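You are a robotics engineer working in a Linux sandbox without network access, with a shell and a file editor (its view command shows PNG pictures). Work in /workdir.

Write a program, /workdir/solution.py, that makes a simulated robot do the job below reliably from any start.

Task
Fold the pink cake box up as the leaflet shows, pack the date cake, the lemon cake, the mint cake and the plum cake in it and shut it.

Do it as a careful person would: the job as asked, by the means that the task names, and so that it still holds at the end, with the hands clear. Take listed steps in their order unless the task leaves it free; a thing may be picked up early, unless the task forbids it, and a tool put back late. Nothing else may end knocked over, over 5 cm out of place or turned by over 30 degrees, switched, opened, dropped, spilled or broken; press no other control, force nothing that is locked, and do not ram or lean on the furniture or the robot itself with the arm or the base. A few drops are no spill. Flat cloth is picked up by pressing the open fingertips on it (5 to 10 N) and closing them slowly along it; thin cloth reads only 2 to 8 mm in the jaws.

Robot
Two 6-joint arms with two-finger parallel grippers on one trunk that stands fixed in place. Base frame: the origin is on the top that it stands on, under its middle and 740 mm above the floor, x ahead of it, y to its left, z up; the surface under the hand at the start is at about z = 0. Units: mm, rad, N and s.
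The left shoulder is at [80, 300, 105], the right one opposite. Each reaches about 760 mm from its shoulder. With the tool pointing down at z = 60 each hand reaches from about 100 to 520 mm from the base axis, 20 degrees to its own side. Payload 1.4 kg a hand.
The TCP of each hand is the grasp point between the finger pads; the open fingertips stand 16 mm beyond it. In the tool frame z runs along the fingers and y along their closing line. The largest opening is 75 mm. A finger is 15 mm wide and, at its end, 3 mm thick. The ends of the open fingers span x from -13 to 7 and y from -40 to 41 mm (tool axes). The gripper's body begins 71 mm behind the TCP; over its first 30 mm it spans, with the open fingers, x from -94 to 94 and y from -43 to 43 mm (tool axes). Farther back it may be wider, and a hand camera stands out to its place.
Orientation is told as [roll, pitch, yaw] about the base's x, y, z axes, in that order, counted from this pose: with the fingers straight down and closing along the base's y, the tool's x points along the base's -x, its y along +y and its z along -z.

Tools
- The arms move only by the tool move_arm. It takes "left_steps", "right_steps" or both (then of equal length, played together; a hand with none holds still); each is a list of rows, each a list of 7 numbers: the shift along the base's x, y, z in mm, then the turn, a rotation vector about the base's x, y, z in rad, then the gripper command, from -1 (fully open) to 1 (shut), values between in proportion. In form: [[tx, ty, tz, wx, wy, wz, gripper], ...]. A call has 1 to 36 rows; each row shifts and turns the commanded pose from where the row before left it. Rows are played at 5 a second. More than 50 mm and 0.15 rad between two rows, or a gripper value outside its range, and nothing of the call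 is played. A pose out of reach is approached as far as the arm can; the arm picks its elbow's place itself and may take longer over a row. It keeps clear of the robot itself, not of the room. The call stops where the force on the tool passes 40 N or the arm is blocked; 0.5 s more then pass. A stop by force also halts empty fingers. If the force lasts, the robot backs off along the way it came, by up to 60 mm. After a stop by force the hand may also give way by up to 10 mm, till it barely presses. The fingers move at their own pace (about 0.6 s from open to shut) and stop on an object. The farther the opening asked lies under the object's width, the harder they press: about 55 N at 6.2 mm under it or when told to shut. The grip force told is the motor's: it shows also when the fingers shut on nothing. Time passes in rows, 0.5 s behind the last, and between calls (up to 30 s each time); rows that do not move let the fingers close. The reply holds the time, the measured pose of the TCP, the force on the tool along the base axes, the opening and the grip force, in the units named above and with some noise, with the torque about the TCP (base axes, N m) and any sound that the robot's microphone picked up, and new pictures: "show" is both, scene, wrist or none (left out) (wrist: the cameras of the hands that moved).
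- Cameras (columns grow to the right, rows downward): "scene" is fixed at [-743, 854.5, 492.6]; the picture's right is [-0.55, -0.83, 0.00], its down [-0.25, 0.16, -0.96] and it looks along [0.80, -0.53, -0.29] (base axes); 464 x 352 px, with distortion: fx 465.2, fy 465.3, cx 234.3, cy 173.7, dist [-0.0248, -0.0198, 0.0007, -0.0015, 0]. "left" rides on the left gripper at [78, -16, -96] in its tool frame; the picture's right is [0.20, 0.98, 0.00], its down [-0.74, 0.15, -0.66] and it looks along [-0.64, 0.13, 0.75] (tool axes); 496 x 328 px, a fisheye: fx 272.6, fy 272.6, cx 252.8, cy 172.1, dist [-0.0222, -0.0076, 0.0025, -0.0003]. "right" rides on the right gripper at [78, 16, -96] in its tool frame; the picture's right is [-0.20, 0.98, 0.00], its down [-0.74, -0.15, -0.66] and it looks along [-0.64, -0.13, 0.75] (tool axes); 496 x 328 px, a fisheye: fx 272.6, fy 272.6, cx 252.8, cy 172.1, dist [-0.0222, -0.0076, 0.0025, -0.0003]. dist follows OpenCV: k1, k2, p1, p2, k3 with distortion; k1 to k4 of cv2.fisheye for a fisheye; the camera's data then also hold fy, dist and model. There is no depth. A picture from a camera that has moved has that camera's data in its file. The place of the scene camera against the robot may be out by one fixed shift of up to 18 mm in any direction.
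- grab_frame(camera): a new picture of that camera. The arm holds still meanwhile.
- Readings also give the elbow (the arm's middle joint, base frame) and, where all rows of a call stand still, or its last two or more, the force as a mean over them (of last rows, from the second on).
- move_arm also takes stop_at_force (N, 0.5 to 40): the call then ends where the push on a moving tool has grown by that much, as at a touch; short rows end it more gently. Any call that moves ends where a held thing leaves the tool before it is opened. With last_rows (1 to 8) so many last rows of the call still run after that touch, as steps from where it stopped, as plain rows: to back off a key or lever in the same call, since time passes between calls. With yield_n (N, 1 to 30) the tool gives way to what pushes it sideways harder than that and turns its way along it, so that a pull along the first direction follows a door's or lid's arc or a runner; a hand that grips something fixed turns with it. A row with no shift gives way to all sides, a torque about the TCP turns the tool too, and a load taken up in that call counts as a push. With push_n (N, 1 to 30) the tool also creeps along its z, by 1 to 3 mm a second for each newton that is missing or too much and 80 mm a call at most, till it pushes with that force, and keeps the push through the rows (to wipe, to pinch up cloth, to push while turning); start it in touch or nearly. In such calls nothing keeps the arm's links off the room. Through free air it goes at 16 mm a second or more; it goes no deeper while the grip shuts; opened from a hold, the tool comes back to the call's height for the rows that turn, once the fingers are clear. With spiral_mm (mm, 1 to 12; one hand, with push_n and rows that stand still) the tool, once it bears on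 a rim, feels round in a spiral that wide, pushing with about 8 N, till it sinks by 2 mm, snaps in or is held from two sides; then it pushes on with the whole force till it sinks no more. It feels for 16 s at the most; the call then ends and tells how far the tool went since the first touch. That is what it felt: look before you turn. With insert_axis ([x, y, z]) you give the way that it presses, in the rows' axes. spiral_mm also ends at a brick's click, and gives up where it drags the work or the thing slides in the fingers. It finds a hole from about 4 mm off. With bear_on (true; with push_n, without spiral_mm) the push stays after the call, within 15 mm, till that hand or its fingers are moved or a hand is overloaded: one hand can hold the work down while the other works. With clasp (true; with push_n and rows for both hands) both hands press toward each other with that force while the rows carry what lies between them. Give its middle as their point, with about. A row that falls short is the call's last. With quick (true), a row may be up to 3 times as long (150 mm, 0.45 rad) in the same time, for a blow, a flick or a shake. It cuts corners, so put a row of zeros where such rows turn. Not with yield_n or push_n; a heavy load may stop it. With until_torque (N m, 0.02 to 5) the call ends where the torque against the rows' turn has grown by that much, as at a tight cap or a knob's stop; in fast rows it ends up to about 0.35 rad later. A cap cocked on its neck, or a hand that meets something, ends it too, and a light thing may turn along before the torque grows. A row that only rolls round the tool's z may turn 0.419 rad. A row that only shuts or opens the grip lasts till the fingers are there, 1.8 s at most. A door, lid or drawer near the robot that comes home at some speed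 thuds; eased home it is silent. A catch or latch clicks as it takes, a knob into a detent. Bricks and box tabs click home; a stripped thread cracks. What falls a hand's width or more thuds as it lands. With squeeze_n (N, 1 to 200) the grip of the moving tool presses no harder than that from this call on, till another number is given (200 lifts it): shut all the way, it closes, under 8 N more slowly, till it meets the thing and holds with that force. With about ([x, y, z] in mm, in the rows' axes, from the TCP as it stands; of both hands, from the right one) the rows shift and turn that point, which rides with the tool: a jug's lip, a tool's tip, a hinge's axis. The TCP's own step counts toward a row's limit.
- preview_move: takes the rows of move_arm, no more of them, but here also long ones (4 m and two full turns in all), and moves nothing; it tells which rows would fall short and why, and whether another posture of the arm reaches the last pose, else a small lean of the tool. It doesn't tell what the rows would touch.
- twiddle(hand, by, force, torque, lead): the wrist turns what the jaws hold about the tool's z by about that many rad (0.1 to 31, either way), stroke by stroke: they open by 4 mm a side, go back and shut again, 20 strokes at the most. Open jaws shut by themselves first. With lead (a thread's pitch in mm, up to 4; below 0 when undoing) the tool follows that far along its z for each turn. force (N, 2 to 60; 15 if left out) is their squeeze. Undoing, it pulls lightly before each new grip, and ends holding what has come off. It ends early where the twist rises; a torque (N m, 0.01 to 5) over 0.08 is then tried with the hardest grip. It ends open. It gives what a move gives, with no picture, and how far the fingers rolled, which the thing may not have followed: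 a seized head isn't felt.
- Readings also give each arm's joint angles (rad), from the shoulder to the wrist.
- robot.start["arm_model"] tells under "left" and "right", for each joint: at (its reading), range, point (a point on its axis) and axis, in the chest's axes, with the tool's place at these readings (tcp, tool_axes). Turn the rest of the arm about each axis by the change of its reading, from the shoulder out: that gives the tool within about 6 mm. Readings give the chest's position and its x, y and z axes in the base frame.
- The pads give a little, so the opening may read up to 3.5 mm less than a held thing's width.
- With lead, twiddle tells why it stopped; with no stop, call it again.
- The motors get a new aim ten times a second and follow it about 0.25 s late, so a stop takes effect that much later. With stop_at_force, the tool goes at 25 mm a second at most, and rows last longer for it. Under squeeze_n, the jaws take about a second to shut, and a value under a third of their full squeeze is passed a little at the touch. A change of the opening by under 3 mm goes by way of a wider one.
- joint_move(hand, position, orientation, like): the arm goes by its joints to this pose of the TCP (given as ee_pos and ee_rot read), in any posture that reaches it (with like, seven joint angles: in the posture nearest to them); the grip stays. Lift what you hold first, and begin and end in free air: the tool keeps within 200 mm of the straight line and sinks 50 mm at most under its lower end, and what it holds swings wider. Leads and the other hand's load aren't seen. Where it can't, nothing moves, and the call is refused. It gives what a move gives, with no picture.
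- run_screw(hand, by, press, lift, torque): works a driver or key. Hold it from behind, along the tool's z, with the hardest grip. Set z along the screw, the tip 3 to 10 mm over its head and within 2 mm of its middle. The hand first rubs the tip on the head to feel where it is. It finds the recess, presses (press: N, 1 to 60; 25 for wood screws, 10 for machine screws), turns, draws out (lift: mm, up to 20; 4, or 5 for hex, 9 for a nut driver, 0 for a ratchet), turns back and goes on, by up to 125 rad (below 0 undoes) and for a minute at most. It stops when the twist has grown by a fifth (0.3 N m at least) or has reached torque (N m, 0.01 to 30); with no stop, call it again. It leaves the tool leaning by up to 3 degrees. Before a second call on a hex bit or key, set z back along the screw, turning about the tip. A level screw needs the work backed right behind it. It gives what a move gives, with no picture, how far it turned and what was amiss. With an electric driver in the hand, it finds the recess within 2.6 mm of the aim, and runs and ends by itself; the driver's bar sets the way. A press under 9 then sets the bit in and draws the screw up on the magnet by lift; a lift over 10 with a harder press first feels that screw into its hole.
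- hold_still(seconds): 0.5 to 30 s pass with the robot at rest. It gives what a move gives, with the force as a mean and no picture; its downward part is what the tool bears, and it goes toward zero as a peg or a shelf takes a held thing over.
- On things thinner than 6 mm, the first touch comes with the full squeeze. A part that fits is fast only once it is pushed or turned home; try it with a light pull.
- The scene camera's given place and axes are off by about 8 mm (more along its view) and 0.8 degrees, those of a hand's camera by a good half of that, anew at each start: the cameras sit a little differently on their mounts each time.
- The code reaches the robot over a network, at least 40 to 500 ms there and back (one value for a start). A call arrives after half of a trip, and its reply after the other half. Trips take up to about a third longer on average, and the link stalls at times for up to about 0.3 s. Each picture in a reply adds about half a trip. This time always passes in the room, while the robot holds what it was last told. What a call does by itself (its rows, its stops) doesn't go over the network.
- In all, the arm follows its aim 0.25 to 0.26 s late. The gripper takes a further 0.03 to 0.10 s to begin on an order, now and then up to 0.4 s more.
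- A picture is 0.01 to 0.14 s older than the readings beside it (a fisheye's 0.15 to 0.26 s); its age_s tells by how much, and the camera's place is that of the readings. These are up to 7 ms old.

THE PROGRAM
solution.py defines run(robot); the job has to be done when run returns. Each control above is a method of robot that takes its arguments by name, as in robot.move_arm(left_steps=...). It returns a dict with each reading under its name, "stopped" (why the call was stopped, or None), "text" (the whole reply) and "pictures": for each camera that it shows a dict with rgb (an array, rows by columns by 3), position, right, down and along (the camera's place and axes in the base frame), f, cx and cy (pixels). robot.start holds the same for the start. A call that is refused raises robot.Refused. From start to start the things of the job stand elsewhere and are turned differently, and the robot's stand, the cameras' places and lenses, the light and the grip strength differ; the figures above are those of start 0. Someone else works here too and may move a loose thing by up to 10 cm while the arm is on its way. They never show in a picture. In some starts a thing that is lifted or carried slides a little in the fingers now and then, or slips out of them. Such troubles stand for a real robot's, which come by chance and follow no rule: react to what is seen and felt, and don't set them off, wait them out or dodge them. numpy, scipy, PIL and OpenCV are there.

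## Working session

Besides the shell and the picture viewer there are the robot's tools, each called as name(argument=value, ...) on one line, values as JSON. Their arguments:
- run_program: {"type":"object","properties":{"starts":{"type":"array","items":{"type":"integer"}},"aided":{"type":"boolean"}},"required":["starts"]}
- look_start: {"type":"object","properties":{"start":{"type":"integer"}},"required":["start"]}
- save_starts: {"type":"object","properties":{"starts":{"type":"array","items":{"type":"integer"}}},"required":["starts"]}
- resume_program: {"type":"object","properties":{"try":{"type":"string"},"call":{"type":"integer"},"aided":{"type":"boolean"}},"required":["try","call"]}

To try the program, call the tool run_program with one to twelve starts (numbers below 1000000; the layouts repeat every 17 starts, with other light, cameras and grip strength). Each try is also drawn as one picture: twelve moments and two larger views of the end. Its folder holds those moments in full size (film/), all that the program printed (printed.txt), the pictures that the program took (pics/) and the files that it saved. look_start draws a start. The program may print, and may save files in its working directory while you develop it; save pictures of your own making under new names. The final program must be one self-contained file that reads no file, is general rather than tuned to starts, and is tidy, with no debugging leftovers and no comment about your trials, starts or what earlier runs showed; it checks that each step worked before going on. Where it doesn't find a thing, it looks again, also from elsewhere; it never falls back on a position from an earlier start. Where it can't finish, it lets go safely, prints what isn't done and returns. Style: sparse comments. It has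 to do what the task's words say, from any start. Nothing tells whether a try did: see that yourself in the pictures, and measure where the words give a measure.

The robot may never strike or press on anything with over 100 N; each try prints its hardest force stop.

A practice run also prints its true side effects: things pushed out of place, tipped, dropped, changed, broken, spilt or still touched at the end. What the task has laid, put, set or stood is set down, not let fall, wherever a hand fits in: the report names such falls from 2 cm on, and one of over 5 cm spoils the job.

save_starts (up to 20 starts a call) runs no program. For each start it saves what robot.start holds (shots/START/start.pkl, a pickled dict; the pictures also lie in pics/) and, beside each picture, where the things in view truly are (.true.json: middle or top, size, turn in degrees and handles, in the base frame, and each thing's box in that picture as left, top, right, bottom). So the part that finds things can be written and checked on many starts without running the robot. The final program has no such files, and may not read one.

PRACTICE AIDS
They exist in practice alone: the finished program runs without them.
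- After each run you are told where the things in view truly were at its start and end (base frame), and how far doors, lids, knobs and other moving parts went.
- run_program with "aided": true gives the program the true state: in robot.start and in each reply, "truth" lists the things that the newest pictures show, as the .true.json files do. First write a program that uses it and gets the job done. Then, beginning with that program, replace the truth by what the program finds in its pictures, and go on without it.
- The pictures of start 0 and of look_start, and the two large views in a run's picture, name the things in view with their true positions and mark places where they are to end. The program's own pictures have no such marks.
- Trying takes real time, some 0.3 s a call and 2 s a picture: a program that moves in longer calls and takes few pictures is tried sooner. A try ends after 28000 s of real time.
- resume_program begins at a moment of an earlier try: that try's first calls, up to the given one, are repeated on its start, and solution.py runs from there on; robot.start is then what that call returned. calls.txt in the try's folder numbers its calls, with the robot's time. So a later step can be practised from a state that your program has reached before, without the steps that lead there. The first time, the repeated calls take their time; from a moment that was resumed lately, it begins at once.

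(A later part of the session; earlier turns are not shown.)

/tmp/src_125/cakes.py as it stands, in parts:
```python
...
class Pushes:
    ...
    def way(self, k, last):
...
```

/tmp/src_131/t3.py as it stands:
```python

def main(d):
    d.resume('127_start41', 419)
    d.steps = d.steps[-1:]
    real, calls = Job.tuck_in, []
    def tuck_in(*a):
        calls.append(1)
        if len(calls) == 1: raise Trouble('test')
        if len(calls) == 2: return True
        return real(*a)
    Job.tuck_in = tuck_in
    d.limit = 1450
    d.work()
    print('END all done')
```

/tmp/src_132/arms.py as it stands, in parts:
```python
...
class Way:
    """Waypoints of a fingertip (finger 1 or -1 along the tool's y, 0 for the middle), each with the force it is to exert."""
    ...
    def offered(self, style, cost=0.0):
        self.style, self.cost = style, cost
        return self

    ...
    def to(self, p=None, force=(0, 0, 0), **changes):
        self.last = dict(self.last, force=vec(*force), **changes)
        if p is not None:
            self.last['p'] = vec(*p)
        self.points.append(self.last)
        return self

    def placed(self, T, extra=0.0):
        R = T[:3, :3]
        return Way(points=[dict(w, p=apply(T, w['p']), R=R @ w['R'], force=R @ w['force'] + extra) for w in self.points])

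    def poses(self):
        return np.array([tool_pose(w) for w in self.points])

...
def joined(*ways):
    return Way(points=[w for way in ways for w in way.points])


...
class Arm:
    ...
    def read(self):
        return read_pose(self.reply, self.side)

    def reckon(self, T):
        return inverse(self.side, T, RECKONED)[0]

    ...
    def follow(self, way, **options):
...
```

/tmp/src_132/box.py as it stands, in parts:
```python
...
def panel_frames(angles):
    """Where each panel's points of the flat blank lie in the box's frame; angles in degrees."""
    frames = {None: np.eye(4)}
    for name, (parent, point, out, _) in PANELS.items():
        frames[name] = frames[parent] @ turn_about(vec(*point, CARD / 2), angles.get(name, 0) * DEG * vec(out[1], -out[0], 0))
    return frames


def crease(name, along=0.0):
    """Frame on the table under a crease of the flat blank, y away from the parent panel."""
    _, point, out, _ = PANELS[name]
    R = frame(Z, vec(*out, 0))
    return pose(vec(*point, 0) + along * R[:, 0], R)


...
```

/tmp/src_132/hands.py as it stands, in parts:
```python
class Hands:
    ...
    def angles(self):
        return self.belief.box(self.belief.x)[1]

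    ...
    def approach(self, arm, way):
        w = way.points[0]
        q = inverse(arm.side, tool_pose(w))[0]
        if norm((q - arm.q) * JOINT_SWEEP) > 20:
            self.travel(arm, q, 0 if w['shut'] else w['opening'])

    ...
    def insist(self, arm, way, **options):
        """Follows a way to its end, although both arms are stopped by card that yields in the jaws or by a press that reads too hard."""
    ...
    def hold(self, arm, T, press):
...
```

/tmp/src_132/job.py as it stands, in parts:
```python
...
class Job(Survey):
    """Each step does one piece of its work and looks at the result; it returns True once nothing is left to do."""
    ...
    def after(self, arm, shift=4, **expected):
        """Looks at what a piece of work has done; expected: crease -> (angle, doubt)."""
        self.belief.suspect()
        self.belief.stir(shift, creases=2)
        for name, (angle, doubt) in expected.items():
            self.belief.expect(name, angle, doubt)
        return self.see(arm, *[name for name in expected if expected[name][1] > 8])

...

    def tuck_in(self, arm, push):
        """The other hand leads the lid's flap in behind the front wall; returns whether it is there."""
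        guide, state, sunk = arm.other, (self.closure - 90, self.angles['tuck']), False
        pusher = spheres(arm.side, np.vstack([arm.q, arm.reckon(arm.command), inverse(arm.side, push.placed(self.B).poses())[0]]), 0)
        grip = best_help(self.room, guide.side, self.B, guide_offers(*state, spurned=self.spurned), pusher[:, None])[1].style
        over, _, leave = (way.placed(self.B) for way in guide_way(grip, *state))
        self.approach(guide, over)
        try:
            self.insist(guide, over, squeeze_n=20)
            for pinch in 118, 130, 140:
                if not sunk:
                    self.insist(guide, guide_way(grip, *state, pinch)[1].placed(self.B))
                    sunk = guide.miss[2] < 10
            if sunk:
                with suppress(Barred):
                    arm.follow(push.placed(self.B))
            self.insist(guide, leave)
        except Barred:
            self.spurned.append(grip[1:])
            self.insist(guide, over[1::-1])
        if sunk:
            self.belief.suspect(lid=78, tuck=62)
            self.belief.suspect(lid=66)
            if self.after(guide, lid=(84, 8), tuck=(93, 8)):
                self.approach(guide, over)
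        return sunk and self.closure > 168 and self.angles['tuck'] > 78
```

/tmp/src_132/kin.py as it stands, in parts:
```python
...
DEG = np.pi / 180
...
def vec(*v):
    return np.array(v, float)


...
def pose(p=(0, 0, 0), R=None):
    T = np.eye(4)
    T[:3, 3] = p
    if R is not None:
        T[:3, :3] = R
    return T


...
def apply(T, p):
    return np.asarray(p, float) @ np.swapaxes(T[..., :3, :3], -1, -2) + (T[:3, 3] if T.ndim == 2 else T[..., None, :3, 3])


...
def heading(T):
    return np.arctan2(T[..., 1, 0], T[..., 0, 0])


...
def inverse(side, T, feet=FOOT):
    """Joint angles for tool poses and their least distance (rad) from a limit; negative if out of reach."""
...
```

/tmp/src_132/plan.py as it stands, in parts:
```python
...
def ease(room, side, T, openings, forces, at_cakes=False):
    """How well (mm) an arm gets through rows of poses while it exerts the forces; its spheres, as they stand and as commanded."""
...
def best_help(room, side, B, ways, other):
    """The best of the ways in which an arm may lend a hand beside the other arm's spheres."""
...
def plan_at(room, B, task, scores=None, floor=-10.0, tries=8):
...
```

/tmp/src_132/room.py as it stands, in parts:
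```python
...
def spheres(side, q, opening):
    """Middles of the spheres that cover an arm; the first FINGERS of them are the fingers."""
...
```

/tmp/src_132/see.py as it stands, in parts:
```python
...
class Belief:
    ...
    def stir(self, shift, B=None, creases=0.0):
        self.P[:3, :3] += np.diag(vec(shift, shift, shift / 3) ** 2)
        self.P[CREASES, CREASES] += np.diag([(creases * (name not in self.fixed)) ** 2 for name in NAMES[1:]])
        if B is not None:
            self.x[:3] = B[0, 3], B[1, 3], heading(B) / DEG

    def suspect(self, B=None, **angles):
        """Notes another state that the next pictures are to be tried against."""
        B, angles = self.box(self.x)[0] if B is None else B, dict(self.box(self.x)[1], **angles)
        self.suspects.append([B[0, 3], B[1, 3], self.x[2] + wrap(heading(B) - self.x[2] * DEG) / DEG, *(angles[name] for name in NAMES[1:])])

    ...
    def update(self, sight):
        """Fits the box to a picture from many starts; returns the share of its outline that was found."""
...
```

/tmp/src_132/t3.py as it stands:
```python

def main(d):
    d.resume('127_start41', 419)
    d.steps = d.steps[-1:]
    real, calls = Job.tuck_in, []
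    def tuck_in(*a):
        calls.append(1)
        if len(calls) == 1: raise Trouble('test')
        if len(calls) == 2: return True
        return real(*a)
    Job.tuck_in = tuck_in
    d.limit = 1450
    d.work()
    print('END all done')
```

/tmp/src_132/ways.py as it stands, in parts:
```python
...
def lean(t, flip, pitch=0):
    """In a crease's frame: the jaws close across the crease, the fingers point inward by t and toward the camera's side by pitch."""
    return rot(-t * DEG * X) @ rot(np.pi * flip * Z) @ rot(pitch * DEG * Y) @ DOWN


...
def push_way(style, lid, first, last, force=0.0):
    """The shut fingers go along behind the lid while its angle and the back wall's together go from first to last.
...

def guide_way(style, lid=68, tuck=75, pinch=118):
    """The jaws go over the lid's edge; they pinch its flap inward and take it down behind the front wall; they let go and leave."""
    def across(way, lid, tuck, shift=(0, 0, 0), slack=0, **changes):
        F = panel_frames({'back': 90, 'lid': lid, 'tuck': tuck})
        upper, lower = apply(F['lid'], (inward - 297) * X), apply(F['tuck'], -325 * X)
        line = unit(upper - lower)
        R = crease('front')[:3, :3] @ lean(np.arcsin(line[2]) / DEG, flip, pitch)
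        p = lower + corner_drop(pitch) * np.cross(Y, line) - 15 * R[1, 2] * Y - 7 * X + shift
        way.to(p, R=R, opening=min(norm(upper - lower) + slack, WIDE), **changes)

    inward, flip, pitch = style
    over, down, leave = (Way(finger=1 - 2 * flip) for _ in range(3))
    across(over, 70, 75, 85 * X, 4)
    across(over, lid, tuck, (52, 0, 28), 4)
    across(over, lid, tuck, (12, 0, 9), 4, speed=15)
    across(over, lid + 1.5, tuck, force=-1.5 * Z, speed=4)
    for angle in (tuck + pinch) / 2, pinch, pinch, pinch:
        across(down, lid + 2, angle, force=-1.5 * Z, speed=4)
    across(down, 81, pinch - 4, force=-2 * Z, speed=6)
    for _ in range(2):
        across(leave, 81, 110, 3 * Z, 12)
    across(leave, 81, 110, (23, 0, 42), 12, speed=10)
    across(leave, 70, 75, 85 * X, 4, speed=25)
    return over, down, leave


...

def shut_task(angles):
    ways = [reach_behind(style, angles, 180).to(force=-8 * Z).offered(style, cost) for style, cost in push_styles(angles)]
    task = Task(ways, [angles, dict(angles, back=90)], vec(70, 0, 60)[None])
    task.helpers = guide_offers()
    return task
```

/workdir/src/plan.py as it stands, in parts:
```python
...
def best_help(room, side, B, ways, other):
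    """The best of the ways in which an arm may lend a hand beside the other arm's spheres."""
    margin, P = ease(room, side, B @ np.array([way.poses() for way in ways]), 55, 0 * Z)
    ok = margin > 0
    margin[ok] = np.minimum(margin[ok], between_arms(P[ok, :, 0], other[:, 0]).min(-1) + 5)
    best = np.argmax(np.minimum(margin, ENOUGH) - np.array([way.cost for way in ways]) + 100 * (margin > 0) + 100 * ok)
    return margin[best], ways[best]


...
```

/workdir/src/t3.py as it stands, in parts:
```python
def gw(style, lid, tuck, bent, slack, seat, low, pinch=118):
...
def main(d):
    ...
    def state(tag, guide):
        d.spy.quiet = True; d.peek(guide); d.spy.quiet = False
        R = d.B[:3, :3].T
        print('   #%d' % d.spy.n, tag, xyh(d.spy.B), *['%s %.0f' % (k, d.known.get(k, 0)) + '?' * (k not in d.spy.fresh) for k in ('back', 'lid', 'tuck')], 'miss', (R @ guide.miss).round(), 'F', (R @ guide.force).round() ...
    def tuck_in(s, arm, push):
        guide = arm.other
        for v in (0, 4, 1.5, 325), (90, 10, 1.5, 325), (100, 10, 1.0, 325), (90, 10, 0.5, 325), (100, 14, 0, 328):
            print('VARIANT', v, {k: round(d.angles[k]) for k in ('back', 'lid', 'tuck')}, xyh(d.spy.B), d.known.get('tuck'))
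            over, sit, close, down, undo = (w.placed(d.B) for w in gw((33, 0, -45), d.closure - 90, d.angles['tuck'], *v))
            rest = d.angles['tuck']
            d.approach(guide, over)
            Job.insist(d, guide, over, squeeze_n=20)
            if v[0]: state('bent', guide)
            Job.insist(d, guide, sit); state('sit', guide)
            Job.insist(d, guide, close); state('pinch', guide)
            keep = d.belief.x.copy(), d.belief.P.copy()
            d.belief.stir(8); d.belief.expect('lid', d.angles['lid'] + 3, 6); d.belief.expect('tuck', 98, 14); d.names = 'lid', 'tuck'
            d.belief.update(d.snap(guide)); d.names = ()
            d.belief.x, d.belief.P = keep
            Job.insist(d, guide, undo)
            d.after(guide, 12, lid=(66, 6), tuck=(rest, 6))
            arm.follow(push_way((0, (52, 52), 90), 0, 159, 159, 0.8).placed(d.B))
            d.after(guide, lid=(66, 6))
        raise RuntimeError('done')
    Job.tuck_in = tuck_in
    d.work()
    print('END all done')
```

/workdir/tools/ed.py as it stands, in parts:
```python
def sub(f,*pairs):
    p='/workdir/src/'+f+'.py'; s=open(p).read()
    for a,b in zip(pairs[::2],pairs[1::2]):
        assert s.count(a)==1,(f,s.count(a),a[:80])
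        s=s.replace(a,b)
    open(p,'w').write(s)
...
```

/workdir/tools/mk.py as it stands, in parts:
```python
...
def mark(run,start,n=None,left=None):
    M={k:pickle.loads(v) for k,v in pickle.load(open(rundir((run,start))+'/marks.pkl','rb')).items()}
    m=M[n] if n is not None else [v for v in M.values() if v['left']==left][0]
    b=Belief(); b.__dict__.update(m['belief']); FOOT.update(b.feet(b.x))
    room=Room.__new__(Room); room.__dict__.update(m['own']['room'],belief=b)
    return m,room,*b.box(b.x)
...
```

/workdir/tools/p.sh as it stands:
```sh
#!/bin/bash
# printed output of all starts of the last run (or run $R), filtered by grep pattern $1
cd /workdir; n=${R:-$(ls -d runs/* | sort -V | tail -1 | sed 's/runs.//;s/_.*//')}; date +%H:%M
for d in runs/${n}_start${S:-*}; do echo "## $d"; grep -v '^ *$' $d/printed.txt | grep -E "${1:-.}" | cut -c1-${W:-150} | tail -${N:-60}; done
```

```bash
cd /workdir; R=133 S=351 N=200 W=170 tools/p.sh
```

```text
17:16
## runs/133_start351
  plan logged 0s (423,31,20) right 0 (52, 52) 90 21 (44, 0, -45)
   #354 see r 0.71 h0.4 (425,33,21) d(-2,-1,-0.5)
   #356 see l 0.67 h0.4 (425,32,21) d(-2,-2,-0.3)
VARIANT (0, 4, 1.5, 325) {'back': 92, 'lid': 62, 'tuck': 71} (425,32,21) 69.3
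   #360 sit (425,32,21) back 90 lid 66 tuck 81 miss [ 4. -1. -2.] F [-3.  0. -1.] o55 pusher [-9.  3. 89.]
   #362 pinch (414,28,21) back 85 lid 75 tuck 91 miss [ 8.  1. -4.] F [ 2. -2.  0.] o38 pusher [-9.  2. 89.]
   #363 see l 0.60 h3.5 (414,28,21) d(9,-2,-0.3) lid 75(-9~6) tuck 91(+7~14)
   #365 see l 0.64 h0.3 (413,27,21) d(-0,-0,1.2)
   #367 see l 0.66 h0.3 (413,27,21) d(0,0,1.0)
VARIANT (90, 10, 1.5, 325) {'back': 88, 'lid': 73, 'tuck': 70} (413,27,21) 69.8
   #370 bent (413,27,21) back 85 lid 76 tuck 78 miss [ 8. -2.  6.] F [ 0. -1. -0.] o57 pusher [-10.   1.  82.]
   #372 sit (409,26,22) back 86 lid 78 tuck 84 miss [ 3.  0. -1.] F [-0. -0. -0.] o45 pusher [-10.   1.  81.]
   #374 pinch (403,24,22) back 86 lid 80 tuck 92 miss [ 6.  1. -3.] F [ 1. -1. -1.] o33 pusher [-11.   1.  81.]
   #375 see l 0.71 h0.8 (402,24,22) d(1,-3,0.9) lid 80(-2~0) tuck 90(+2~3)
   #377 see l 0.57 h5.0 (402,23,22) d(12,-0,0.0) lid 78(-12~6)
   #379 see l 0.77 h0.4 (402,23,22) d(0,-2,0.7)
   #381 see l 0.77 h0.4 (402,23,22) d(0,-2,0.6)
VARIANT (100, 10, 1.0, 325) {'back': 90, 'lid': 73, 'tuck': 72} (402,23,22) 69.9
   #384 bent (402,23,22) back 85 lid 76 tuck 83 miss [11. -1.  7.] F [ 1. -1. -0.] o54 pusher [-12.   2.  81.]
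   #386 sit (397,21,22) back 86 lid 80 tuck 89 miss [ 2. -1.  4.] F [-1. -1. -2.] o32 pusher [-12.   2.  81.]
   #388 pinch (394,20,22) back 86 lid 81 tuck 91 miss [8. 1. 0.] F [ 0. -0. -1.] o33 pusher [-12.   2.  81.]
   #389 see l 0.77 h0.3 (392,19,22) d(2,-1,0.9) lid 82(-6~1) tuck 94(+1~1)
   #391 see l 0.46 h5.0 (392,19,22) d(11,-2,0.6) lid 81(-15~6) tuck 91(-19~6)
   #393 see l 0.79 h0.4 (392,19,22) d(-2,-0,0.6) tuck 91(-22~4)
   #395 see l 0.80 h0.4 (392,19,22) d(-2,-0,0.6) tuck 91(-22~3)
VARIANT (90, 10, 0.5, 325) {'back': 90, 'lid': 78, 'tuck': 69} (392,19,22) 91.0
   #398 bent (392,19,23) back 86 lid 81 tuck 91 miss [ 7. -1.  1.] F [ 1. -1. -1.] o56 pusher [-14.   0.  75.]
   #400 sit (388,17,23) back 87 lid 83 tuck 91 miss [ 3. -1. -1.] F [-1.  1.  0.] o44 pusher [-14.   0.  75.]
   #402 pinch (382,15,23) back 87 lid 85 tuck 95 miss [ 7. -1. -2.] F [ 1. -0.  0.] o34 pusher [-15.   0.  75.]
   #403 see l 0.76 h0.3 (382,15,23) d(-1,-1,0.2) lid 85(-2~1) tuck 95(+4~1)
   #405 see l 0.45 h5.0 (383,15,23) d(7,0,-0.4) lid 84(-18~6) tuck 91(-22~6)
   #407 see l 0.71 h0.4 (383,15,23) d(-1,-0,-0.2) tuck 91(-16~7)
   #409 see l 0.85 h0.3 (383,15,23) d(-0,0,-0.2) tuck 91(-17~6)
VARIANT (100, 14, 0, 328) {'back': 88, 'lid': 83, 'tuck': 74} (383,15,23) 91.2
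   #412 bent (382,15,23) back 86 lid 84 tuck 91 miss [ 9. -5.  7.] F [ 0. -0. -1.] o60 pusher [-15.   0.  75.]
   #414 sit (377,14,22) back 86 lid 82 tuck 93 miss [ 1. -5. 13.] F [ 1. -1. -1.] o42 pusher [-15.   0.  75.]
   #416 pinch (375,13,22) back 86 lid 81 tuck 95 miss [ 8. -5. 11.] F [ 3. -2. -3.] o40 pusher [-15.   1.  75.]
   #417 see l 0.57 h3.5 (374,13,22) d(9,-1,0.8) lid 83(+3~6) tuck 96(+2~14)
   #419 see l 0.57 h5.0 (378,15,22) d(4,-2,0.8) lid 78(-12~6)
   #421 see l 0.63 h0.6 (378,15,22) d(-0,-1,-0.0)
   #423 see l 0.72 h0.4 (378,15,22) d(-1,-1,0.5)
END e "solution.py", line 2091, in work
    self.achieve(step, name)
    ~~~~~~~~~~~~^^^^^^^^^^^^
  File "solution.py", line 2627, in achieve
    Job.achieve(s, logged, name)
    ~~~~~~~~~~~^^^^^^^^^^^^^^^^^
  File "solution.py", line 2106, in achieve
    if step(self, name):
       ~~~~^^^^^^^^^^^^
  File "solution.py", line 2624, in logged
    try: done = step(s, name)
                ~~~~^^^^^^^^^
  File "solution.py", line 2512, in shut
    if not ajar or self.tuck_in(arm, push_way(style, 0, 164 + lag, 173 + lag, 4)):
                   ~~~~~~~~~~~~^^^^^^^^^^^^^^^^^^^^^^^^^^^^^^^^^^^^^^^^^^^^^^^^^^
  File "solution.py", line 2743, in tuck_in
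    raise RuntimeError('done')
RuntimeError: done
```

```bash
cd /workdir && python3 - <<'E'
t=open('src/t3.py').read()
a=t.index("    def tuck_in(s, arm, push):"); b=t.index("    Job.tuck_in = tuck_in")
t=t[:a]+'''    def tuck_in(s, arm, push):
        guide = arm.other
        lid, rest = d.closure - 90, d.angles['tuck']
        over, sit, close, down, undo = gw((33, 0, -45), lid, rest, 90, 14, 1, 327)
        d.approach(guide, over.placed(d.B))
        Job.insist(d, guide, over.placed(d.B), squeeze_n=20); state('bent', guide)
        along = -vec(np.sin(lid * DEG), 0, np.cos(lid * DEG))
        for f in 1.5, 3, 4.5, 6:
            Job.insist(d, guide, over[-1:].to(force=f * along)[1:].placed(d.B)); state('force %.1f' % f, guide)
        raise RuntimeError('done')
'''+t[b:]
open('src/t3.py','w').write(t)
E
tools/b.sh t3
```

```text
(no output)
```

resume_program(try="132_start351", call=350, aided=true)

```text
start 351: the program ran to its end; ended at 1053 s after 17 calls; force stops 0; side effects: cake box lid is still touched; cake box flap is still touched; picture: runs/134_start351/film.png
truly, at the start (base frame, mm): pink cake box middle [267.0, 225.0, 2.0], turned 101.0 degrees; date cake middle [712.0, 123.0, 20.0], turned 78.0 degrees; pink cake box inside top [265.0, 225.0, 3.0], turned 101.0 degrees; lemon cake middle [737.0, 210.0, 20.0], turned 74.0 degrees; mint cake middle [650.0, 235.0, 20.0], turned 78.0 degrees; plum cake middle [625.0, 149.0, 20.0], turned 66.0 degrees; pink cake box wall top middle [402.0, 251.0, 2.0], turned to -0.0 degrees (shut 90.0, open 0.0); pink cake box inner wall middle [429.0, 256.0, 2.0], turned to 0.0 degrees (shut 90.0, open 0.0); pink cake box front wall middle [375.0, 246.0, 2.0], turned to -0.0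 degrees (shut 90.0, open 0.0); pink cake box right front ear middle [357.0, 350.0, 2.0], turned to -0.0 degrees (shut 90.0, open 0.0); pink cake box left front ear middle [397.0, 143.0, 2.0], turned to -0.0 degrees (shut 90.0, open 0.0); pink cake box right side middle [247.0, 329.0, 2.0], turned to 0.0 degrees (shut 90.0, open 0.0); cake box leaflet middle [533.0, -152.0, 133.0], turned -170.0 degrees; pink cake box left side middle [286.0, 122.0, 2.0], turned to 0.0 degrees (shut 90.0, open 0.0); pink cake box back wall middle [158.0, 205.0, 2.0], turned to -0.0 degrees (shut 90.0, open 0.0); pink cake box right back ear middle [139.0, 308.0, 2.0], turned to 0.0 degrees (shut 90.0, open 0.0)
truly, at the end (base frame, mm): pink cake box middle [413.0, 32.0, 2.0], turned 114.0 degrees; date cake middle [449.0, 20.0, 14.0], turned 23.0 degrees; plum cake middle [427.0, 75.0, 14.0], turned 22.0 degrees; pink cake box lid middle [401.0, 26.0, 76.0], turned to 75.3 degrees (shut 90.0, open 0.0); pink cake box lid flap middle [472.0, 58.0, 84.0], turned to 106.4 degrees (shut 90.0, open 0.0); pink cake box wall top middle [490.0, 66.0, 50.0], turned to 90.9 degrees (shut 90.0, open 0.0); pink cake box right lid wing middle [378.0, 100.0, 60.0], turned to 92.2 degrees (shut 90.0, open 0.0); pink cake box left lid wing middle [441.0, -40.0, 60.0], turned to 89.7 degrees (shut 90.0, open 0.0); pink cake box inner wall middle [486.0, 64.0, 26.0], turned to 88.3 degrees (shut 90.0, open 0.0); pink cake box front wall middle [493.0, 67.0, 26.0], turned to 89.4 degrees (shut 90.0, open 0.0); pink cake box back wall middle [332.0, -4.0, 26.0], turned to 85.4 degrees (shut 90.0, open 0.0); pink cake box left side middle [446.0, -43.0, 26.0], turned to 89.4 degrees (shut 90.0, open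 0.0); pink cake box right side middle [380.0, 107.0, 26.0], turned to 89.3 degrees (shut 90.0, open 0.0); pink cake box left back ear middle [359.0, -52.0, 26.0], turned to 89.9 degrees (shut 90.0, open 0.0); pink cake box right back ear middle [315.0, 48.0, 26.0], turned to 90.0 degrees (shut 90.0, open 0.0); pink cake box left front ear middle [511.0, 18.0, 26.0], turned to 89.6 degrees (shut 90.0, open 0.0)
truly, parts that move: pink cake box wall top turns from 90 (shut) to 0 (open) degrees: -0 at the start, -0 to 90.9 on the way, 90.9 at the end; pink cake box inner wall turns from 90 (shut) to 0 (open) degrees: 0 at the start, 0 to 88.3 on the way, 88.3 at the end; pink cake box front wall turns from 90 (shut) to 0 (open) degrees: -0 at the start, -0 to 89.4 on the way, 89.4 at the end; pink cake box right front ear turns from 90 (shut) to 0 (open) degrees: -0 at the start, -0 to 89.6 on the way, 89.6 at the end; pink cake box left front ear turns from 90 (shut) to 0 (open) degrees: -0 at the start, -0 to 89.6 on the way, 89.6 at the end; pink cake box right side turns from 90 (shut) to 0 (open) degrees: 0 at the start, 0 to 89.4 on the way, 89.3 at the end; pink cake box left side turns from 90 (shut) to 0 (open) degrees: 0 at the start, 0 to 89.4 on the way, 89.4 at the end; pink cake box back wall turns from 90 (shut) to 0 (open) degrees: -0 at the start, -0 to 90.6 on the way, 85.4 at the end
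```

```bash
cd /workdir; R=134 S=351 N=200 W=170 tools/p.sh | sed '/^END/,$d'
```

```text
17:20
## runs/134_start351
  plan logged 0s (423,31,20) right 0 (52, 52) 90 21 (44, 0, -45)
   #354 see r 0.73 h0.4 (425,33,21) d(-2,-2,-0.5)
   #356 see l 0.69 h0.3 (425,32,21) d(-2,-1,-0.2)
   #359 bent (424,32,21) back 88 lid 70 tuck 79 miss [11. -3.  4.] F [-0. -0.  0.] o63 pusher [-8.  2. 87.]
   #361 force 1.5 (423,32,21) back 85 lid 73 tuck 86 miss [ 4. -3.  1.] F [-1.  1. -1.] o63 pusher [-9.  3. 86.]
   #363 force 3.0 (416,31,23) back 86 lid 75 tuck 91 miss [-4.  1. -4.] F [-2.  1. -1.] o63 pusher [-10.   3.  86.]
   #365 force 4.5 (415,32,23) back 85 lid 75 tuck 98 miss [-7.  2. -6.] F [-2. -0.  0.] o64 pusher [-10.   3.  86.]
   #367 force 6.0 (413,32,24) back 85 lid 75 tuck 106 miss [-11.   3.  -8.] F [-1. -0.  0.] o64 pusher [-10.   4.  86.]
```

```bash
cd /workdir && python3 - <<'E'
t=open('src/t3.py').read()
a=t.index("    def tuck_in(s, arm, push):"); b=t.index("    Job.tuck_in = tuck_in")
t=t[:a]+'''    def tuck_in(s, arm, push):
        guide = arm.other
        lid, rest = d.closure - 90, d.angles['tuck']; lag = 158 - d.closure; print('lag', lag)
        over = gw((33, 0, -45), lid, rest, 90, 14, 1, 327)[0]
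        d.approach(guide, over.placed(d.B))
        Job.insist(d, guide, over.to(force=-2 * X).to(force=-4 * X).to(force=-5.5 * X).placed(d.B), squeeze_n=20); state('bent', guide)
        for T in 162, 166, 170:
            arm.follow(push_way((0, (52, 52), 90), 0, T + lag, T + lag, 1.5).placed(d.B)); state('pusher %d' % T, guide)
            w = gw((33, 0, -45), T - 90, rest, 90, 14, 1, 327)[0][-1:]
            w.points[0].update(force=-5.5 * X, R=over.last['R'])
            Job.insist(d, guide, w.placed(d.B)); state('guide %d' % T, guide)
        raise RuntimeError('done')
'''+t[b:]
open('src/t3.py','w').write(t)
E
tools/b.sh t3; sed -n '/^class Way/,/^class Arm/p' src/arms.py
```

```text
class Way:
    """Waypoints of a fingertip (finger 1 or -1 along the tool's y, 0 for the middle), each with the force it is to exert."""

    def __init__(self, R=None, opening=0.0, finger=0, points=()):
        self.points, self.cost, self.style = list(points), 0.0, None
        self.last = self.points[-1] if self.points else dict(R=R, opening=opening, finger=finger, shut=False, speed=30.0)

    def __getitem__(self, part):
        return Way(points=self.points[part])

    def offered(self, style, cost=0.0):
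        self.style, self.cost = style, cost
        return self

    def keys(self):
        """The few waypoints that stand for all of them."""
        spots = np.array([np.r_[apply(tool_pose(w), -80 * Z), w['p'], 3 * w['force']] for w in self.points])
        chosen, gaps = [0], norm(spots - spots[0])
        while gaps.max() > 28:
            chosen.append(gaps.argmax())
            gaps = np.minimum(gaps, norm(spots - spots[chosen[-1]]))
        return Way(points=[self.points[i] for i in sorted(chosen)])

    def to(self, p=None, force=(0, 0, 0), **changes):
        self.last = dict(self.last, force=vec(*force), **changes)
        if p is not None:
            self.last['p'] = vec(*p)
        self.points.append(self.last)
        return self

    def placed(self, T, extra=0.0):
        R = T[:3, :3]
        return Way(points=[dict(w, p=apply(T, w['p']), R=R @ w['R'], force=R @ w['force'] + extra) for w in self.points])

    def poses(self):
        return np.array([tool_pose(w) for w in self.points])

    def openings(self):
        return np.array([w['opening'] for w in self.points])


def joined(*ways):
    return Way(points=[w for way in ways for w in way.points])


def tool_pose(w):
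    return pose(w['p'] - w['R'] @ (TIP + Y * w['finger'] * w['opening'] / 2), w['R'])


def waypoint(T, opening, finger=0):
    return Way(T[:3, :3], opening, finger).to(apply(T, TIP + Y * finger * opening / 2)).last


def row_between(A, B):
    return np.r_[B[:3, 3] - A[:3, 3], rotvec(B[:3, :3] @ A[:3, :3].T)]


class Arm:
```

resume_program(try="132_start351", call=350, aided=true)

```text
start 351: the program ran to its end; ended at 1059 s after 21 calls; force stops 0; side effects: cake box lid is still touched; cake box flap is still touched; cake box roll is still touched; picture: runs/135_start351/film.png
truly, at the start (base frame, mm): pink cake box middle [267.0, 225.0, 2.0], turned 101.0 degrees; date cake middle [712.0, 123.0, 20.0], turned 78.0 degrees; pink cake box inside top [265.0, 225.0, 3.0], turned 101.0 degrees; lemon cake middle [737.0, 210.0, 20.0], turned 74.0 degrees; mint cake middle [650.0, 235.0, 20.0], turned 78.0 degrees; plum cake middle [625.0, 149.0, 20.0], turned 66.0 degrees; pink cake box wall top middle [402.0, 251.0, 2.0], turned to -0.0 degrees (shut 90.0, open 0.0); pink cake box inner wall middle [429.0, 256.0, 2.0], turned to 0.0 degrees (shut 90.0, open 0.0); pink cake box front wall middle [375.0, 246.0, 2.0], turned to -0.0 degrees (shut 90.0, open 0.0); pink cake box right front ear middle [357.0, 350.0, 2.0], turned to -0.0 degrees (shut 90.0, open 0.0); pink cake box left front ear middle [397.0, 143.0, 2.0], turned to -0.0 degrees (shut 90.0, open 0.0); pink cake box right side middle [247.0, 329.0, 2.0], turned to 0.0 degrees (shut 90.0, open 0.0); cake box leaflet middle [533.0, -152.0, 133.0], turned -170.0 degrees; pink cake box left side middle [286.0, 122.0, 2.0], turned to 0.0 degrees (shut 90.0, open 0.0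); pink cake box back wall middle [158.0, 205.0, 2.0], turned to -0.0 degrees (shut 90.0, open 0.0); pink cake box right back ear middle [139.0, 308.0, 2.0], turned to 0.0 degrees (shut 90.0, open 0.0)
truly, at the end (base frame, mm): pink cake box middle [404.0, 27.0, 2.0], turned 116.0 degrees; plum cake middle [417.0, 71.0, 14.0], turned 24.0 degrees; pink cake box lid middle [396.0, 23.0, 58.0], turned to 86.9 degrees (shut 90.0, open 0.0); pink cake box lid flap middle [466.0, 57.0, 48.0], turned to 105.8 degrees (shut 90.0, open 0.0); pink cake box wall top middle [479.0, 63.0, 50.0], turned to 90.9 degrees (shut 90.0, open 0.0); pink cake box inner wall middle [476.0, 61.0, 26.0], turned to 88.3 degrees (shut 90.0, open 0.0); pink cake box front wall middle [482.0, 64.0, 26.0], turned to 89.4 degrees (shut 90.0, open 0.0); pink cake box right lid wing middle [368.0, 94.0, 40.0], turned to 91.9 degrees (shut 90.0, open 0.0); pink cake box left lid wing middle [435.0, -44.0, 40.0], turned to 89.5 degrees (shut 90.0, open 0.0); pink cake box right side middle [368.0, 100.0, 26.0], turned to 89.3 degrees (shut 90.0, open 0.0); pink cake box left front ear middle [502.0, 16.0, 26.0], turned to 89.6 degrees (shut 90.0, open 0.0); pink cake box left side middle [439.0, -47.0, 26.0], turned to 89.4 degrees (shut 90.0, open 0.0); pink cake box back wall middle [324.0, -11.0, 26.0], turned to 86.8 degrees (shut 90.0, open 0.0); pink cake box left back ear middle [352.0, -59.0, 26.0], turned to 89.4 degrees (shut 90.0, open 0.0); cake box leaflet middle [533.0, -154.0, 133.0], turned -169.0 degrees; cake board middle [681.0, 179.0, 5.0], turned 74.0 degrees
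truly, parts that move: pink cake box wall top turns from 90 (shut) to 0 (open) degrees: -0 at the start, -0 to 90.9 on the way, 90.9 at the end; pink cake box inner wall turns from 90 (shut) to 0 (open) degrees: 0 at the start, 0 to 88.3 on the way, 88.3 at the end; pink cake box front wall turns from 90 (shut) to 0 (open) degrees: -0 at the start, -0 to 89.4 on the way, 89.4 at the end; pink cake box right front ear turns from 90 (shut) to 0 (open) degrees: -0 at the start, -0 to 89.6 on the way, 89.6 at the end; pink cake box left front ear turns from 90 (shut) to 0 (open) degrees: -0 at the start, -0 to 89.6 on the way, 89.6 at the end; pink cake box right side turns from 90 (shut) to 0 (open) degrees: 0 at the start, 0 to 89.4 on the way, 89.3 at the end; pink cake box left side turns from 90 (shut) to 0 (open) degrees: 0 at the start, 0 to 89.4 on the way, 89.4 at the end; pink cake box back wall turns from 90 (shut) to 0 (open) degrees: -0 at the start, -0 to 90.6 on the way, 86.8 at the end
```

```bash
cd /workdir; R=135 S=351 N=200 W=170 tools/p.sh | sed '/^END/,$d'
```

```text
17:22
## runs/135_start351
  plan logged 0s (423,31,20) right 0 (52, 52) 90 21 (44, 0, -45)
   #354 see r 0.73 h0.4 (425,33,21) d(-2,-1,-0.5)
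   #356 see l 0.66 h0.3 (425,32,21) d(-2,-3,-0.3)
lag 2.458690641051618
   #359 bent (422,34,22) back 87 lid 71 tuck 123 miss [-9.  2.  2.] F [-1. -1.  1.] o64 pusher [-10.   6.  88.]
   #361 pusher 162 (422,34,22) back 88 lid 70 tuck 130 miss [-10.   2.   1.] F [-2. -0.  3.] o64 pusher [-8.  6. 88.]
   #363 guide 162 (414,31,24) back 86 lid 80 tuck 120 miss [-18.   5.  -3.] F [-3. -0. -0.] o64 pusher [-10.   5.  77.]
   #365 pusher 166 (414,31,24) back 87 lid 79 tuck 122 miss [-18.   5.  -3.] F [-3. -0.  1.] o64 pusher [-10.   5.  77.]
   #367 guide 166 (410,30,25) back 86 lid 83 tuck 115 miss [-20.   5.  -3.] F [-3.  1. -1.] o64 pusher [-10.   4.  72.]
   #369 pusher 170 (410,30,25) back 88 lid 82 tuck 119 miss [-20.   5.  -4.] F [-2. -0.  1.] o64 pusher [-8.  5. 71.]
   #371 guide 170 (404,27,26) back 88? lid 87 tuck 106 miss [-25.   7.  -5.] F [-2. -1. -1.] o64 pusher [-8.  1. 66.]
```

```bash
cd /workdir && python3 tools/v.py 133 351 389 391 393 405r 407 409; sed -n '/^class Edges/,/^class Belief/p' src/see.py | head -70
```

```text
class Edges:
    """The outline points that a camera at pose C can see."""

    def __init__(self, sight, C, B, angles):
        self.frames = B @ np.array(list(panel_frames(angles).values())[1:])
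        R, origin, eye, cut = self.frames[OWNER, :3, :3], self.frames[OWNER, :3, 3], C[:3, 3], JOINED < 0
        up, out = R[:, :, 2], dot(R, OUTWARD[:, None])
        inner = (dot(eye - origin, up) > CARD / 2)[:, None]
        p = dot(R, SPOT[:, None]) + origin + inner * CARD * (up - ~cut[:, None] * out / 2)
        across = (1 - 2 * inner) * CARD * up
        uv, ahead, beyond, under = sight.view.project(np.array([p, p + np.cross(up, out), p + out, p + across]), C)
        normal, bare = (ahead - uv)[:, ::-1] * (1, -1), cut & (dot(eye - p, out) > 0) & (p[:, 2] > 7)
        normal *= (np.sign(dot(normal, np.where(bare[:, None], under, beyond) - uv)) / (norm(normal) + 1e-9))[:, None]
        broad, strip = dot(normal, beyond - uv) > 0.12, bare & (dot(normal, under - uv) > 1.8)
        fold = dot(up, self.frames[JOINED, :3, 2]) < 0.8
        keep = np.flatnonzero(sight.shows(uv, norm(p - eye)) & (broad | strip) & (cut | fold))
        other = np.arange(len(NAMES))[:, None] != OWNER
        keep = keep[~((crossings(self.frames, eye, (p - 2.5 * out * ~strip[:, None])[keep], 1.2) < -0.5) & other[:, keep]).any(0)]
        past = p + np.where(strip[:, None], 1.7 * across, 3.5 * out)
        backed = ((crossings(self.frames, eye, past[keep], 0.8) > -9) & other[:, keep]).any(0)
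        near, far = backed | broad[keep], keep[backed & strip[keep]]
        self.sure = np.r_[(~backed | strip[keep])[near], strip[far]]
        near = keep[near]
        self.owner, self.weight = OWNER[np.r_[near, far]], np.minimum(norm(ahead - uv), 1)[np.r_[near, far]]
        self.p, self.uv, self.normal = np.r_[p[near], (p + across)[far]], np.r_[uv[near], under[far]], np.r_[normal[near], -normal[far]]


# A finger's outline in the tool's frame, y counted from its pad: the edges that the camera sees, then its root and rail
FINGER = np.array([(5.8, 0, 16), (6.6, 2.6, 16), (6.6, 7.4, -11.3), (6.8, 22.2, -47), (-59.7, 2.9, -45), (-4, -0.7, 16), (7, 24, -59), (-70, 24, -60), (-70, 2, -60)])
RAIL = np.array([(-27, y, -63) for y in range(-90, 91, 30)] + [(-27, y, -110) for y in range(90, -91, -30)], float)


def finger_outlines(opening):
    return [(FINGER + Y * opening / 2) * (1, f, 1) for f in (1, -1)]


def camera_seat(views, mount):
    """Where a hand's camera truly sits, told by its open fingers."""
    grey = cv2.GaussianBlur(np.mean([view.rgb.mean(-1) for view in views], 0).astype(np.float32), (0, 0), 0.8)
    lines = [(F[k], F[k + 1], f, n) for F, f in zip(finger_outlines(WIDE), (1, -1)) for k, n in ((0, 3), (1, 9), (2, 8), (4, 8))]
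    p = np.vstack([np.linspace(a, b, n + 2)[1:-1] for a, b, _, n in lines])
    along = np.vstack([np.tile(f * unit(b - a), (n, 1)) for a, b, f, n in lines])
    normal = (views[0].project(p + along, mount) - views[0].project(p, mount))[:, ::-1] * (1, -1)

    def contrast(x, width):
        uv = views[0].project(p + x[:, None, :3] + np.cross(x[:, None, 3:], p), mount)
        outer, inner = (sample(grey, uv + s * (1.5 + 5 * width) * normal / norm(normal)[:, None]) for s in (1, -1))
        return np.tanh((outer - inner) / grey.mean() * 1.5).mean(-1) - 15 * dot(x[:, 3:], x[:, 3:])

    x = climb(contrast, np.zeros(6), (5, 4, 7, 0.006, 0.006, 0.006), 10, 2000, 30)[0]
    return inv(pose(x[:3], rot(x[3:]))) @ mount


class Sight:
    """A hand camera's picture made ready for finding things: its pinkness, and how far it sees past the robot."""

    def __init__(self, view, side, q, seat, opening, balls):
        self.view, self.side, self.q, self.seat = view, side, q, seat
        self.rgb = cv2.GaussianBlur(view.rgb.astype(np.float32), (0, 0), 1.0)
        self.pink = np.log(self.rgb + 6) @ np.float32([1, -1.6, 0.6])
        rays = view.rays(np.stack(np.meshgrid(np.arange(2, view.w + 2, 4), np.arange(2, view.h + 2, 4)), -1))
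        ahead = rays @ balls[:, :3].T
        hit = (ahead > 0) & (dot(balls[:, :3], balls[:, :3]) - ahead ** 2 < (balls[:, 3] + 3) ** 2)
        self.range = np.where(hit, ahead - balls[:, 3], 1e4).min(-1).astype(np.float32)
        for points in *finger_outlines(opening), RAIL:
            hull = cv2.convexHull(np.round(view.project(points, seat) / 4 - 0.5).astype(np.int32))
            cv2.polylines(cv2.fillConvexPoly(self.range, hull, 0), [hull], True, 0, 2)
        self.blush = rays[2::4, 2::4][(cv2.blur(self.pink, (7, 7))[10::16, 10::16] > 0.15) & (self.range[2::4, 2::4] > 0)]

    def shows(self, uv, distance):
```

View /workdir/view/a.png

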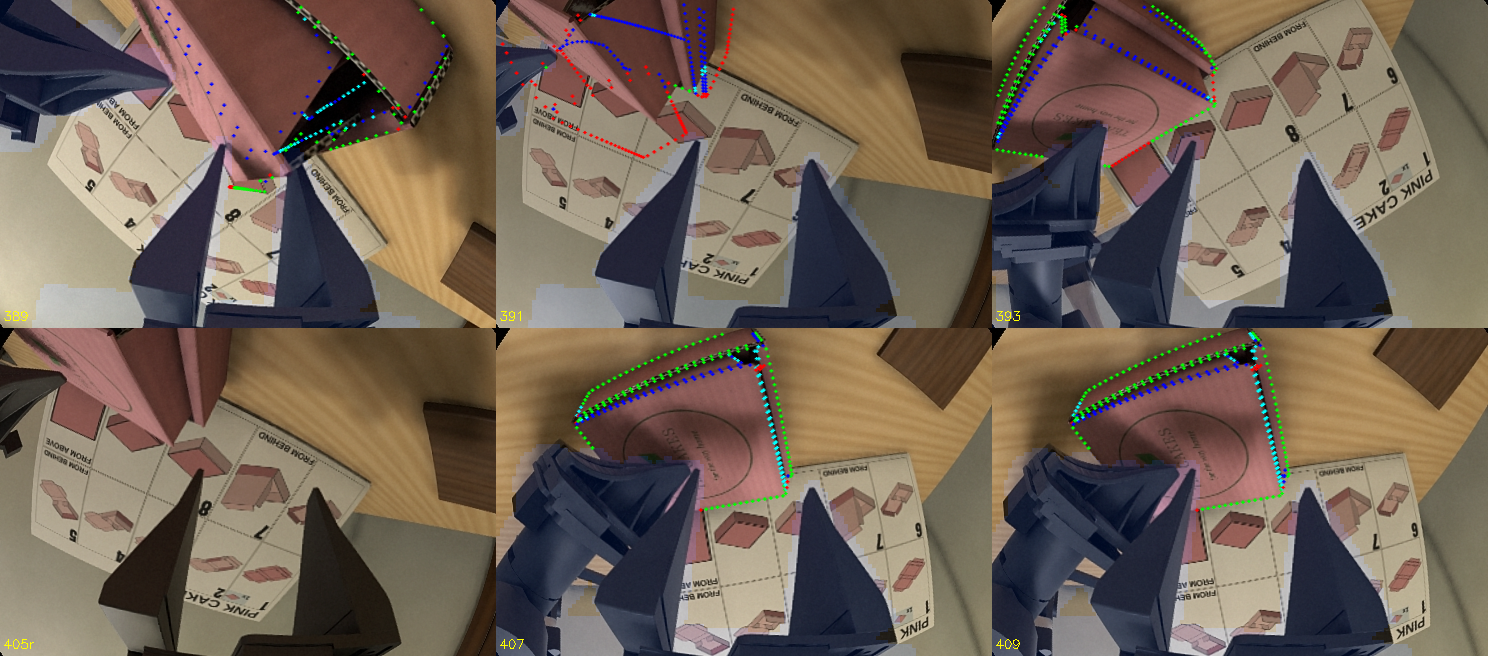

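```bash
cd /workdir && sed -n 1,30p src/ways.py; cat tools/ed.py tools/mk.py; cat > /tmp/e1.py <<'E'
exec(open('/workdir/tools/ed.py').read())
t=open('src/ways.py').read()
a=t.index('def guide_way'); b=t.index('def shut_task')
t=t[:a]+'''def guide_way(style, lid=68, tuck=75, force=5.0):
    """The shut fingers press the lid's flap inward without bearing on the lid; they go down with it to the front wall; they leave."""
    def flap(lid, tuck):
        return apply(panel_frames({'back': 90, 'lid': lid, 'tuck': tuck})['tuck'], -326 * X) - 6 * R[1, 2] * Y

    R, push = crease('front')[:3, :3] @ lean(*style), force * vec(-1, 0, 0.08)
    aside, bent, low = flap(70, 75) + (70, 0, 15), flap(lid, 97), flap(76.5, 97)
    press = Way(R).to(aside).to(flap(lid, tuck) + 18 * X).to(bent, speed=4).to(force=0.35 * push).to(force=0.7 * push).to(force=push)
    return press, Way(R).to(low, push, speed=5), Way(R).to(low + 6 * Z, speed=5).to(low + (25, 0, 25), speed=15).to(aside, speed=25)


def guide_offers(*state, spurned=()):
    return [joined(*guide_way(style, *state)).offered(style, abs(style[0] - 48) / 2 + abs(style[2] + 10) / 15 + 30 * (style[1:] in spurned))
            for style in product((48, 42), (0, 1), (-45, -30, -15, 0, 15, 28))]


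'''+t[b:]
open('src/ways.py','w').write(t)
t=open('src/job.py').read()
a=t.index('    def tuck_in')
t=t[:a]+'''    def tuck_in(self, arm, push):
        """The other hand leads the lid's flap in behind the front wall; returns whether it is there."""
        guide, state = arm.other, (self.closure - 90, self.angles['tuck'])
        pusher = spheres(arm.side, np.vstack([arm.q, arm.reckon(arm.command), inverse(arm.side, push.placed(self.B).poses())[0]]), 0)
        style = best_help(self.room, guide.side, self.B, guide_offers(*state, spurned=self.spurned), pusher[:, None])[1].style
        press, down, leave = (way.placed(self.B) for way in guide_way(style, *state))
        self.approach(guide, press)
        try:
            guide.follow(press)
            arm.follow(push.placed(self.B))
            guide.follow(down)
        except Barred:
            self.spurned.append(style[1:])
        guide.follow(leave)
        self.belief.stir(0, self.B @ pose(-8 * X))
        for lid, tuck in (66, state[1]), (78, 68), (85, 50):
            self.belief.suspect(lid=lid, tuck=tuck)
        if self.after(guide, 10, back=(88, 2), lid=(84, 8), tuck=(93, 8)):
            self.approach(guide, press)
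        return self.closure > 167 and self.angles['tuck'] > 78
'''
open('src/job.py','w').write(t)
sub('job',"push_way(style, 0, 164 + lag, 173 + lag, 4)","push_way(style, 0, 164 + lag, 172 + lag, 1.5)")
sub('plan',"for way in ways]), 55, 0 * Z)","for way in ways]), 0, 0 * Z)")
E
python3 /tmp/e1.py; cat > /tmp/f1.py <<'E'
exec(open('/workdir/tools/mk.py').read())
for run,start in [(132,s) for s in (342,343,344,345,346,348,350,351,353,354,355)]+[(131,s) for s in (170,171,177,179,182,186)]:
    m,room,B,angles=mark(run,start,left=1)
    if not hasattr(room,'firm'): room.firm=room.table
    p=plan_at(room,B,shut_task(angles))
    print(start,'(%.0f,%.0f,%.0f)'%(B[0,3],B[1,3],heading(B)/DEG),p.side,p.way and p.way.style,round(p.score) if p.way else None,p.hold and p.hold.style,flush=True)
E
time python3 /tmp/f1.py
```

```text
SPRING, TORQUE = 2.6, 190.0
# name: width, middle along the crease, push on its edge (N)
FLAPS = {'side+': (48, 0, 14.5), 'side-': (48, 0, 14.5), 'front': (99, 0, 10), 'wing+': (38.5, -14, 14.5), 'wing-': (38.5, 14, 14.5), 'tuck': (40, 0, 14.5)}


def lean(t, flip, pitch=0):
    """In a crease's frame: the jaws close across the crease, the fingers point inward by t and toward the camera's side by pitch."""
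    return rot(-t * DEG * X) @ rot(np.pi * flip * Z) @ rot(pitch * DEG * Y) @ DOWN


def arc(a):
    return vec(0, np.cos(a * DEG), np.sin(a * DEG)), vec(0, -np.sin(a * DEG), np.cos(a * DEG))


def corner_drop(pitch):
    return 5.4 * abs(np.sin(pitch * DEG))


def half_tip(R, direction):
    return np.abs(direction @ R) @ (5.4, 2, 0)


def edge_turns(w):
    """How the fingers may stand at a panel's edge, and their costs; a wide panel tends to slip off their leading corner."""
    for t, flip, (pitch, cost) in product((-7, -2, -13), (0, 1), ((0, 0), (-15, 0), (-30, 2), (12, 2), (25, 5))):
        yield lean(t, flip, pitch), cost + 2 * (t != -7) + (pitch > 0) * (14 if w > 60 else 3 * (t == -2))


def sub(f,*pairs):
    p='/workdir/src/'+f+'.py'; s=open(p).read()
    for a,b in zip(pairs[::2],pairs[1::2]):
        assert s.count(a)==1,(f,s.count(a),a[:80])
        s=s.replace(a,b)
    open(p,'w').write(s)
def cut(f,a,b,new):
    """replace from a up to (not including) b; b None: to the end"""
    p='/workdir/src/'+f+'.py'; s=open(p).read()
    assert s.count(a)==1,(f,s.count(a),a)
    i=s.index(a); j=len(s) if b is None else s.index(b,i+1)
    open(p,'w').write(s[:i]+new+s[j:])
def add(f,new): open('/workdir/src/'+f+'.py','a').write(new)
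exec(open('/workdir/tools/kept.py').read())
def mark(run,start,n=None,left=None):
    M={k:pickle.loads(v) for k,v in pickle.load(open(rundir((run,start))+'/marks.pkl','rb')).items()}
    m=M[n] if n is not None else [v for v in M.values() if v['left']==left][0]
    b=Belief(); b.__dict__.update(m['belief']); FOOT.update(b.feet(b.x))
    room=Room.__new__(Room); room.__dict__.update(m['own']['room'],belief=b)
    return m,room,*b.box(b.x)
def widened(rs,room):
    S=[s for s in kept(rs) if s.n<33]
    pts=table_round(room.home,S,room.belief)
    from scipy.spatial import HalfspaceIntersection as HI
    room.table,room.air=(ConvexHull(np.vstack([HI(e,vec(200,-50)).intersections,pts[:,:2]])).equations for e in (room.table,room.air))
    return pts
342 (382,115,34) None None None None
343 (374,-147,-59) left (-40, (70, 45), 0) 23 (48, 1, -45)
344 (382,202,45) None None None None
345 (376,148,17) None None None None
346 (389,123,34) None None None None
348 (359,122,34) None None None None
350 (354,211,45) None None None None
351 (423,31,20) None None None None
353 (347,-95,-42) left (20, (40, 38), -50) 20 (42, 1, -45)
354 (375,186,50) None None None None
355 (401,38,28) None None None None
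170 (405,-2,-10) None None None None
171 (413,66,24) None None None None
177 (397,27,22) None None None None
179 (362,122,34) None None None None
182 (377,162,39) None None None None
186 (350,93,34) right (-20, (40, 38), 50) 15 (42, 0, -45)
real	0m34.176s
user	0m33.754s
sys	0m0.119s
```

```bash
cd /workdir && cat > /tmp/e2.py <<'E'
exec(open('/workdir/tools/ed.py').read())
sub('ways',"""    R, push = crease('front')[:3, :3] @ lean(*style), force * vec(-1, 0, 0.08)
    aside, bent, low = flap(70, 75) + (70, 0, 15), flap(lid, 97), flap(76.5, 97)
    press = Way(R).to(aside).to(flap(lid, tuck) + 18 * X)""","""    R, upright = (crease('front')[:3, :3] @ lean(t, *style[1:]) for t in (style[0], 12))
    aside, bent, low, push = flap(70, 75) + (60, 0, 15), flap(lid, 97), flap(76.5, 97), force * vec(-1, 0, 0.08)
    press = Way(upright).to(aside).to(flap(lid, tuck) + 14 * X, R=R)""",
".to(low + (25, 0, 25), speed=15).to(aside, speed=25)",".to(low + (25, 0, 20), speed=15).to(aside, R=upright, speed=25)")
E
python3 /tmp/e2.py; cat > /tmp/f2.py <<'E'
exec(open('/workdir/tools/mk.py').read())
for run,start in [(132,s) for s in (342,343,344,345,346,348,350,351,353,354,355)]+[(131,s) for s in (170,171,177,179,182,186)]:
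    m,room,B,angles=mark(run,start,left=1)
    if not hasattr(room,'firm'): room.firm=room.table
    p=plan_at(room,B,shut_task(angles))
    side='left' if heading(B)>-0.3 else 'right'; f=int(side=='right')
    print(start,'(%.0f,%.0f,%.0f)'%(B[0,3],B[1,3],heading(B)/DEG),p.side,p.way and p.way.style,round(p.score) if p.way else None,p.hold and p.hold.style,
      [[round(ease(room,side,(B@joined(*guide_way((t,f,pt))).poses())[None],0,0*Z)[0][0]) for t in (24,32,40,48)] for pt in (-45,-58)],flush=True)
E
time python3 /tmp/f2.py
```

```text
342 (382,115,34) right (0, (40, 38), 90) 17 (48, 0, -45) [[58, 56, 47, 26], [41, 43, 46, 47]]
343 (374,-147,-59) left (-40, (70, 45), 0) 23 (48, 1, -30) [[58, 56, 47, 44], [41, 43, 46, 47]]
344 (382,202,45) None None None None [[25, 14, -4, -19], [24, 19, 2, -11]]
345 (376,148,17) None None None None [[12, -43, -87, -148], [41, 21, -26, -88]]
346 (389,123,34) right (0, (40, 38), 90) 24 (42, 0, -45) [[58, 56, 47, 14], [41, 43, 46, 43]]
348 (359,122,34) right (0, (40, 38), 50) 23 (48, 0, -45) [[58, 56, 47, 31], [41, 43, 46, 47]]
350 (354,211,45) right (0, (52, 52), 90) 22 (42, 0, -45) [[53, 42, 25, 10], [41, 39, 24, 11]]
351 (423,31,20) None None None None [[54, 16, -63, -140], [41, 43, 46, 47]]
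353 (347,-95,-42) left (20, (40, 38), -50) 21 (48, 1, -45) [[42, 38, 34, 30], [41, 41, 38, 34]]
354 (375,186,50) right (-20, (70, 45), 50) 11 (42, 0, -30) [[37, 26, 7, -8], [25, 21, 5, -9]]
355 (401,38,28) right (-20, (40, 38), 0) 21 (48, 0, -45) [[58, 56, 47, 27], [41, 43, 46, 47]]
170 (405,-2,-10) None None None None [[-352, -426, -516, -596], [-256, -310, -396, -473]]
171 (413,66,24) None None None None [[58, 42, -16, -90], [41, 43, 46, 47]]
177 (397,27,22) None None None None [[58, 56, 4, -70], [41, 43, 46, 47]]
179 (362,122,34) right (0, (40, 38), 50) 25 (48, 0, -45) [[58, 56, 47, 35], [41, 43, 46, 47]]
182 (377,162,39) right (0, (40, 38), 90) 24 (42, 0, -45) [[58, 56, 41, 22], [41, 43, 32, 19]]
186 (350,93,34) right (-20, (40, 38), 50) 21 (48, 0, -45) [[58, 56, 47, 44], [41, 43, 46, 47]]
real	0m33.544s
user	0m33.402s
sys	0m0.082s
```

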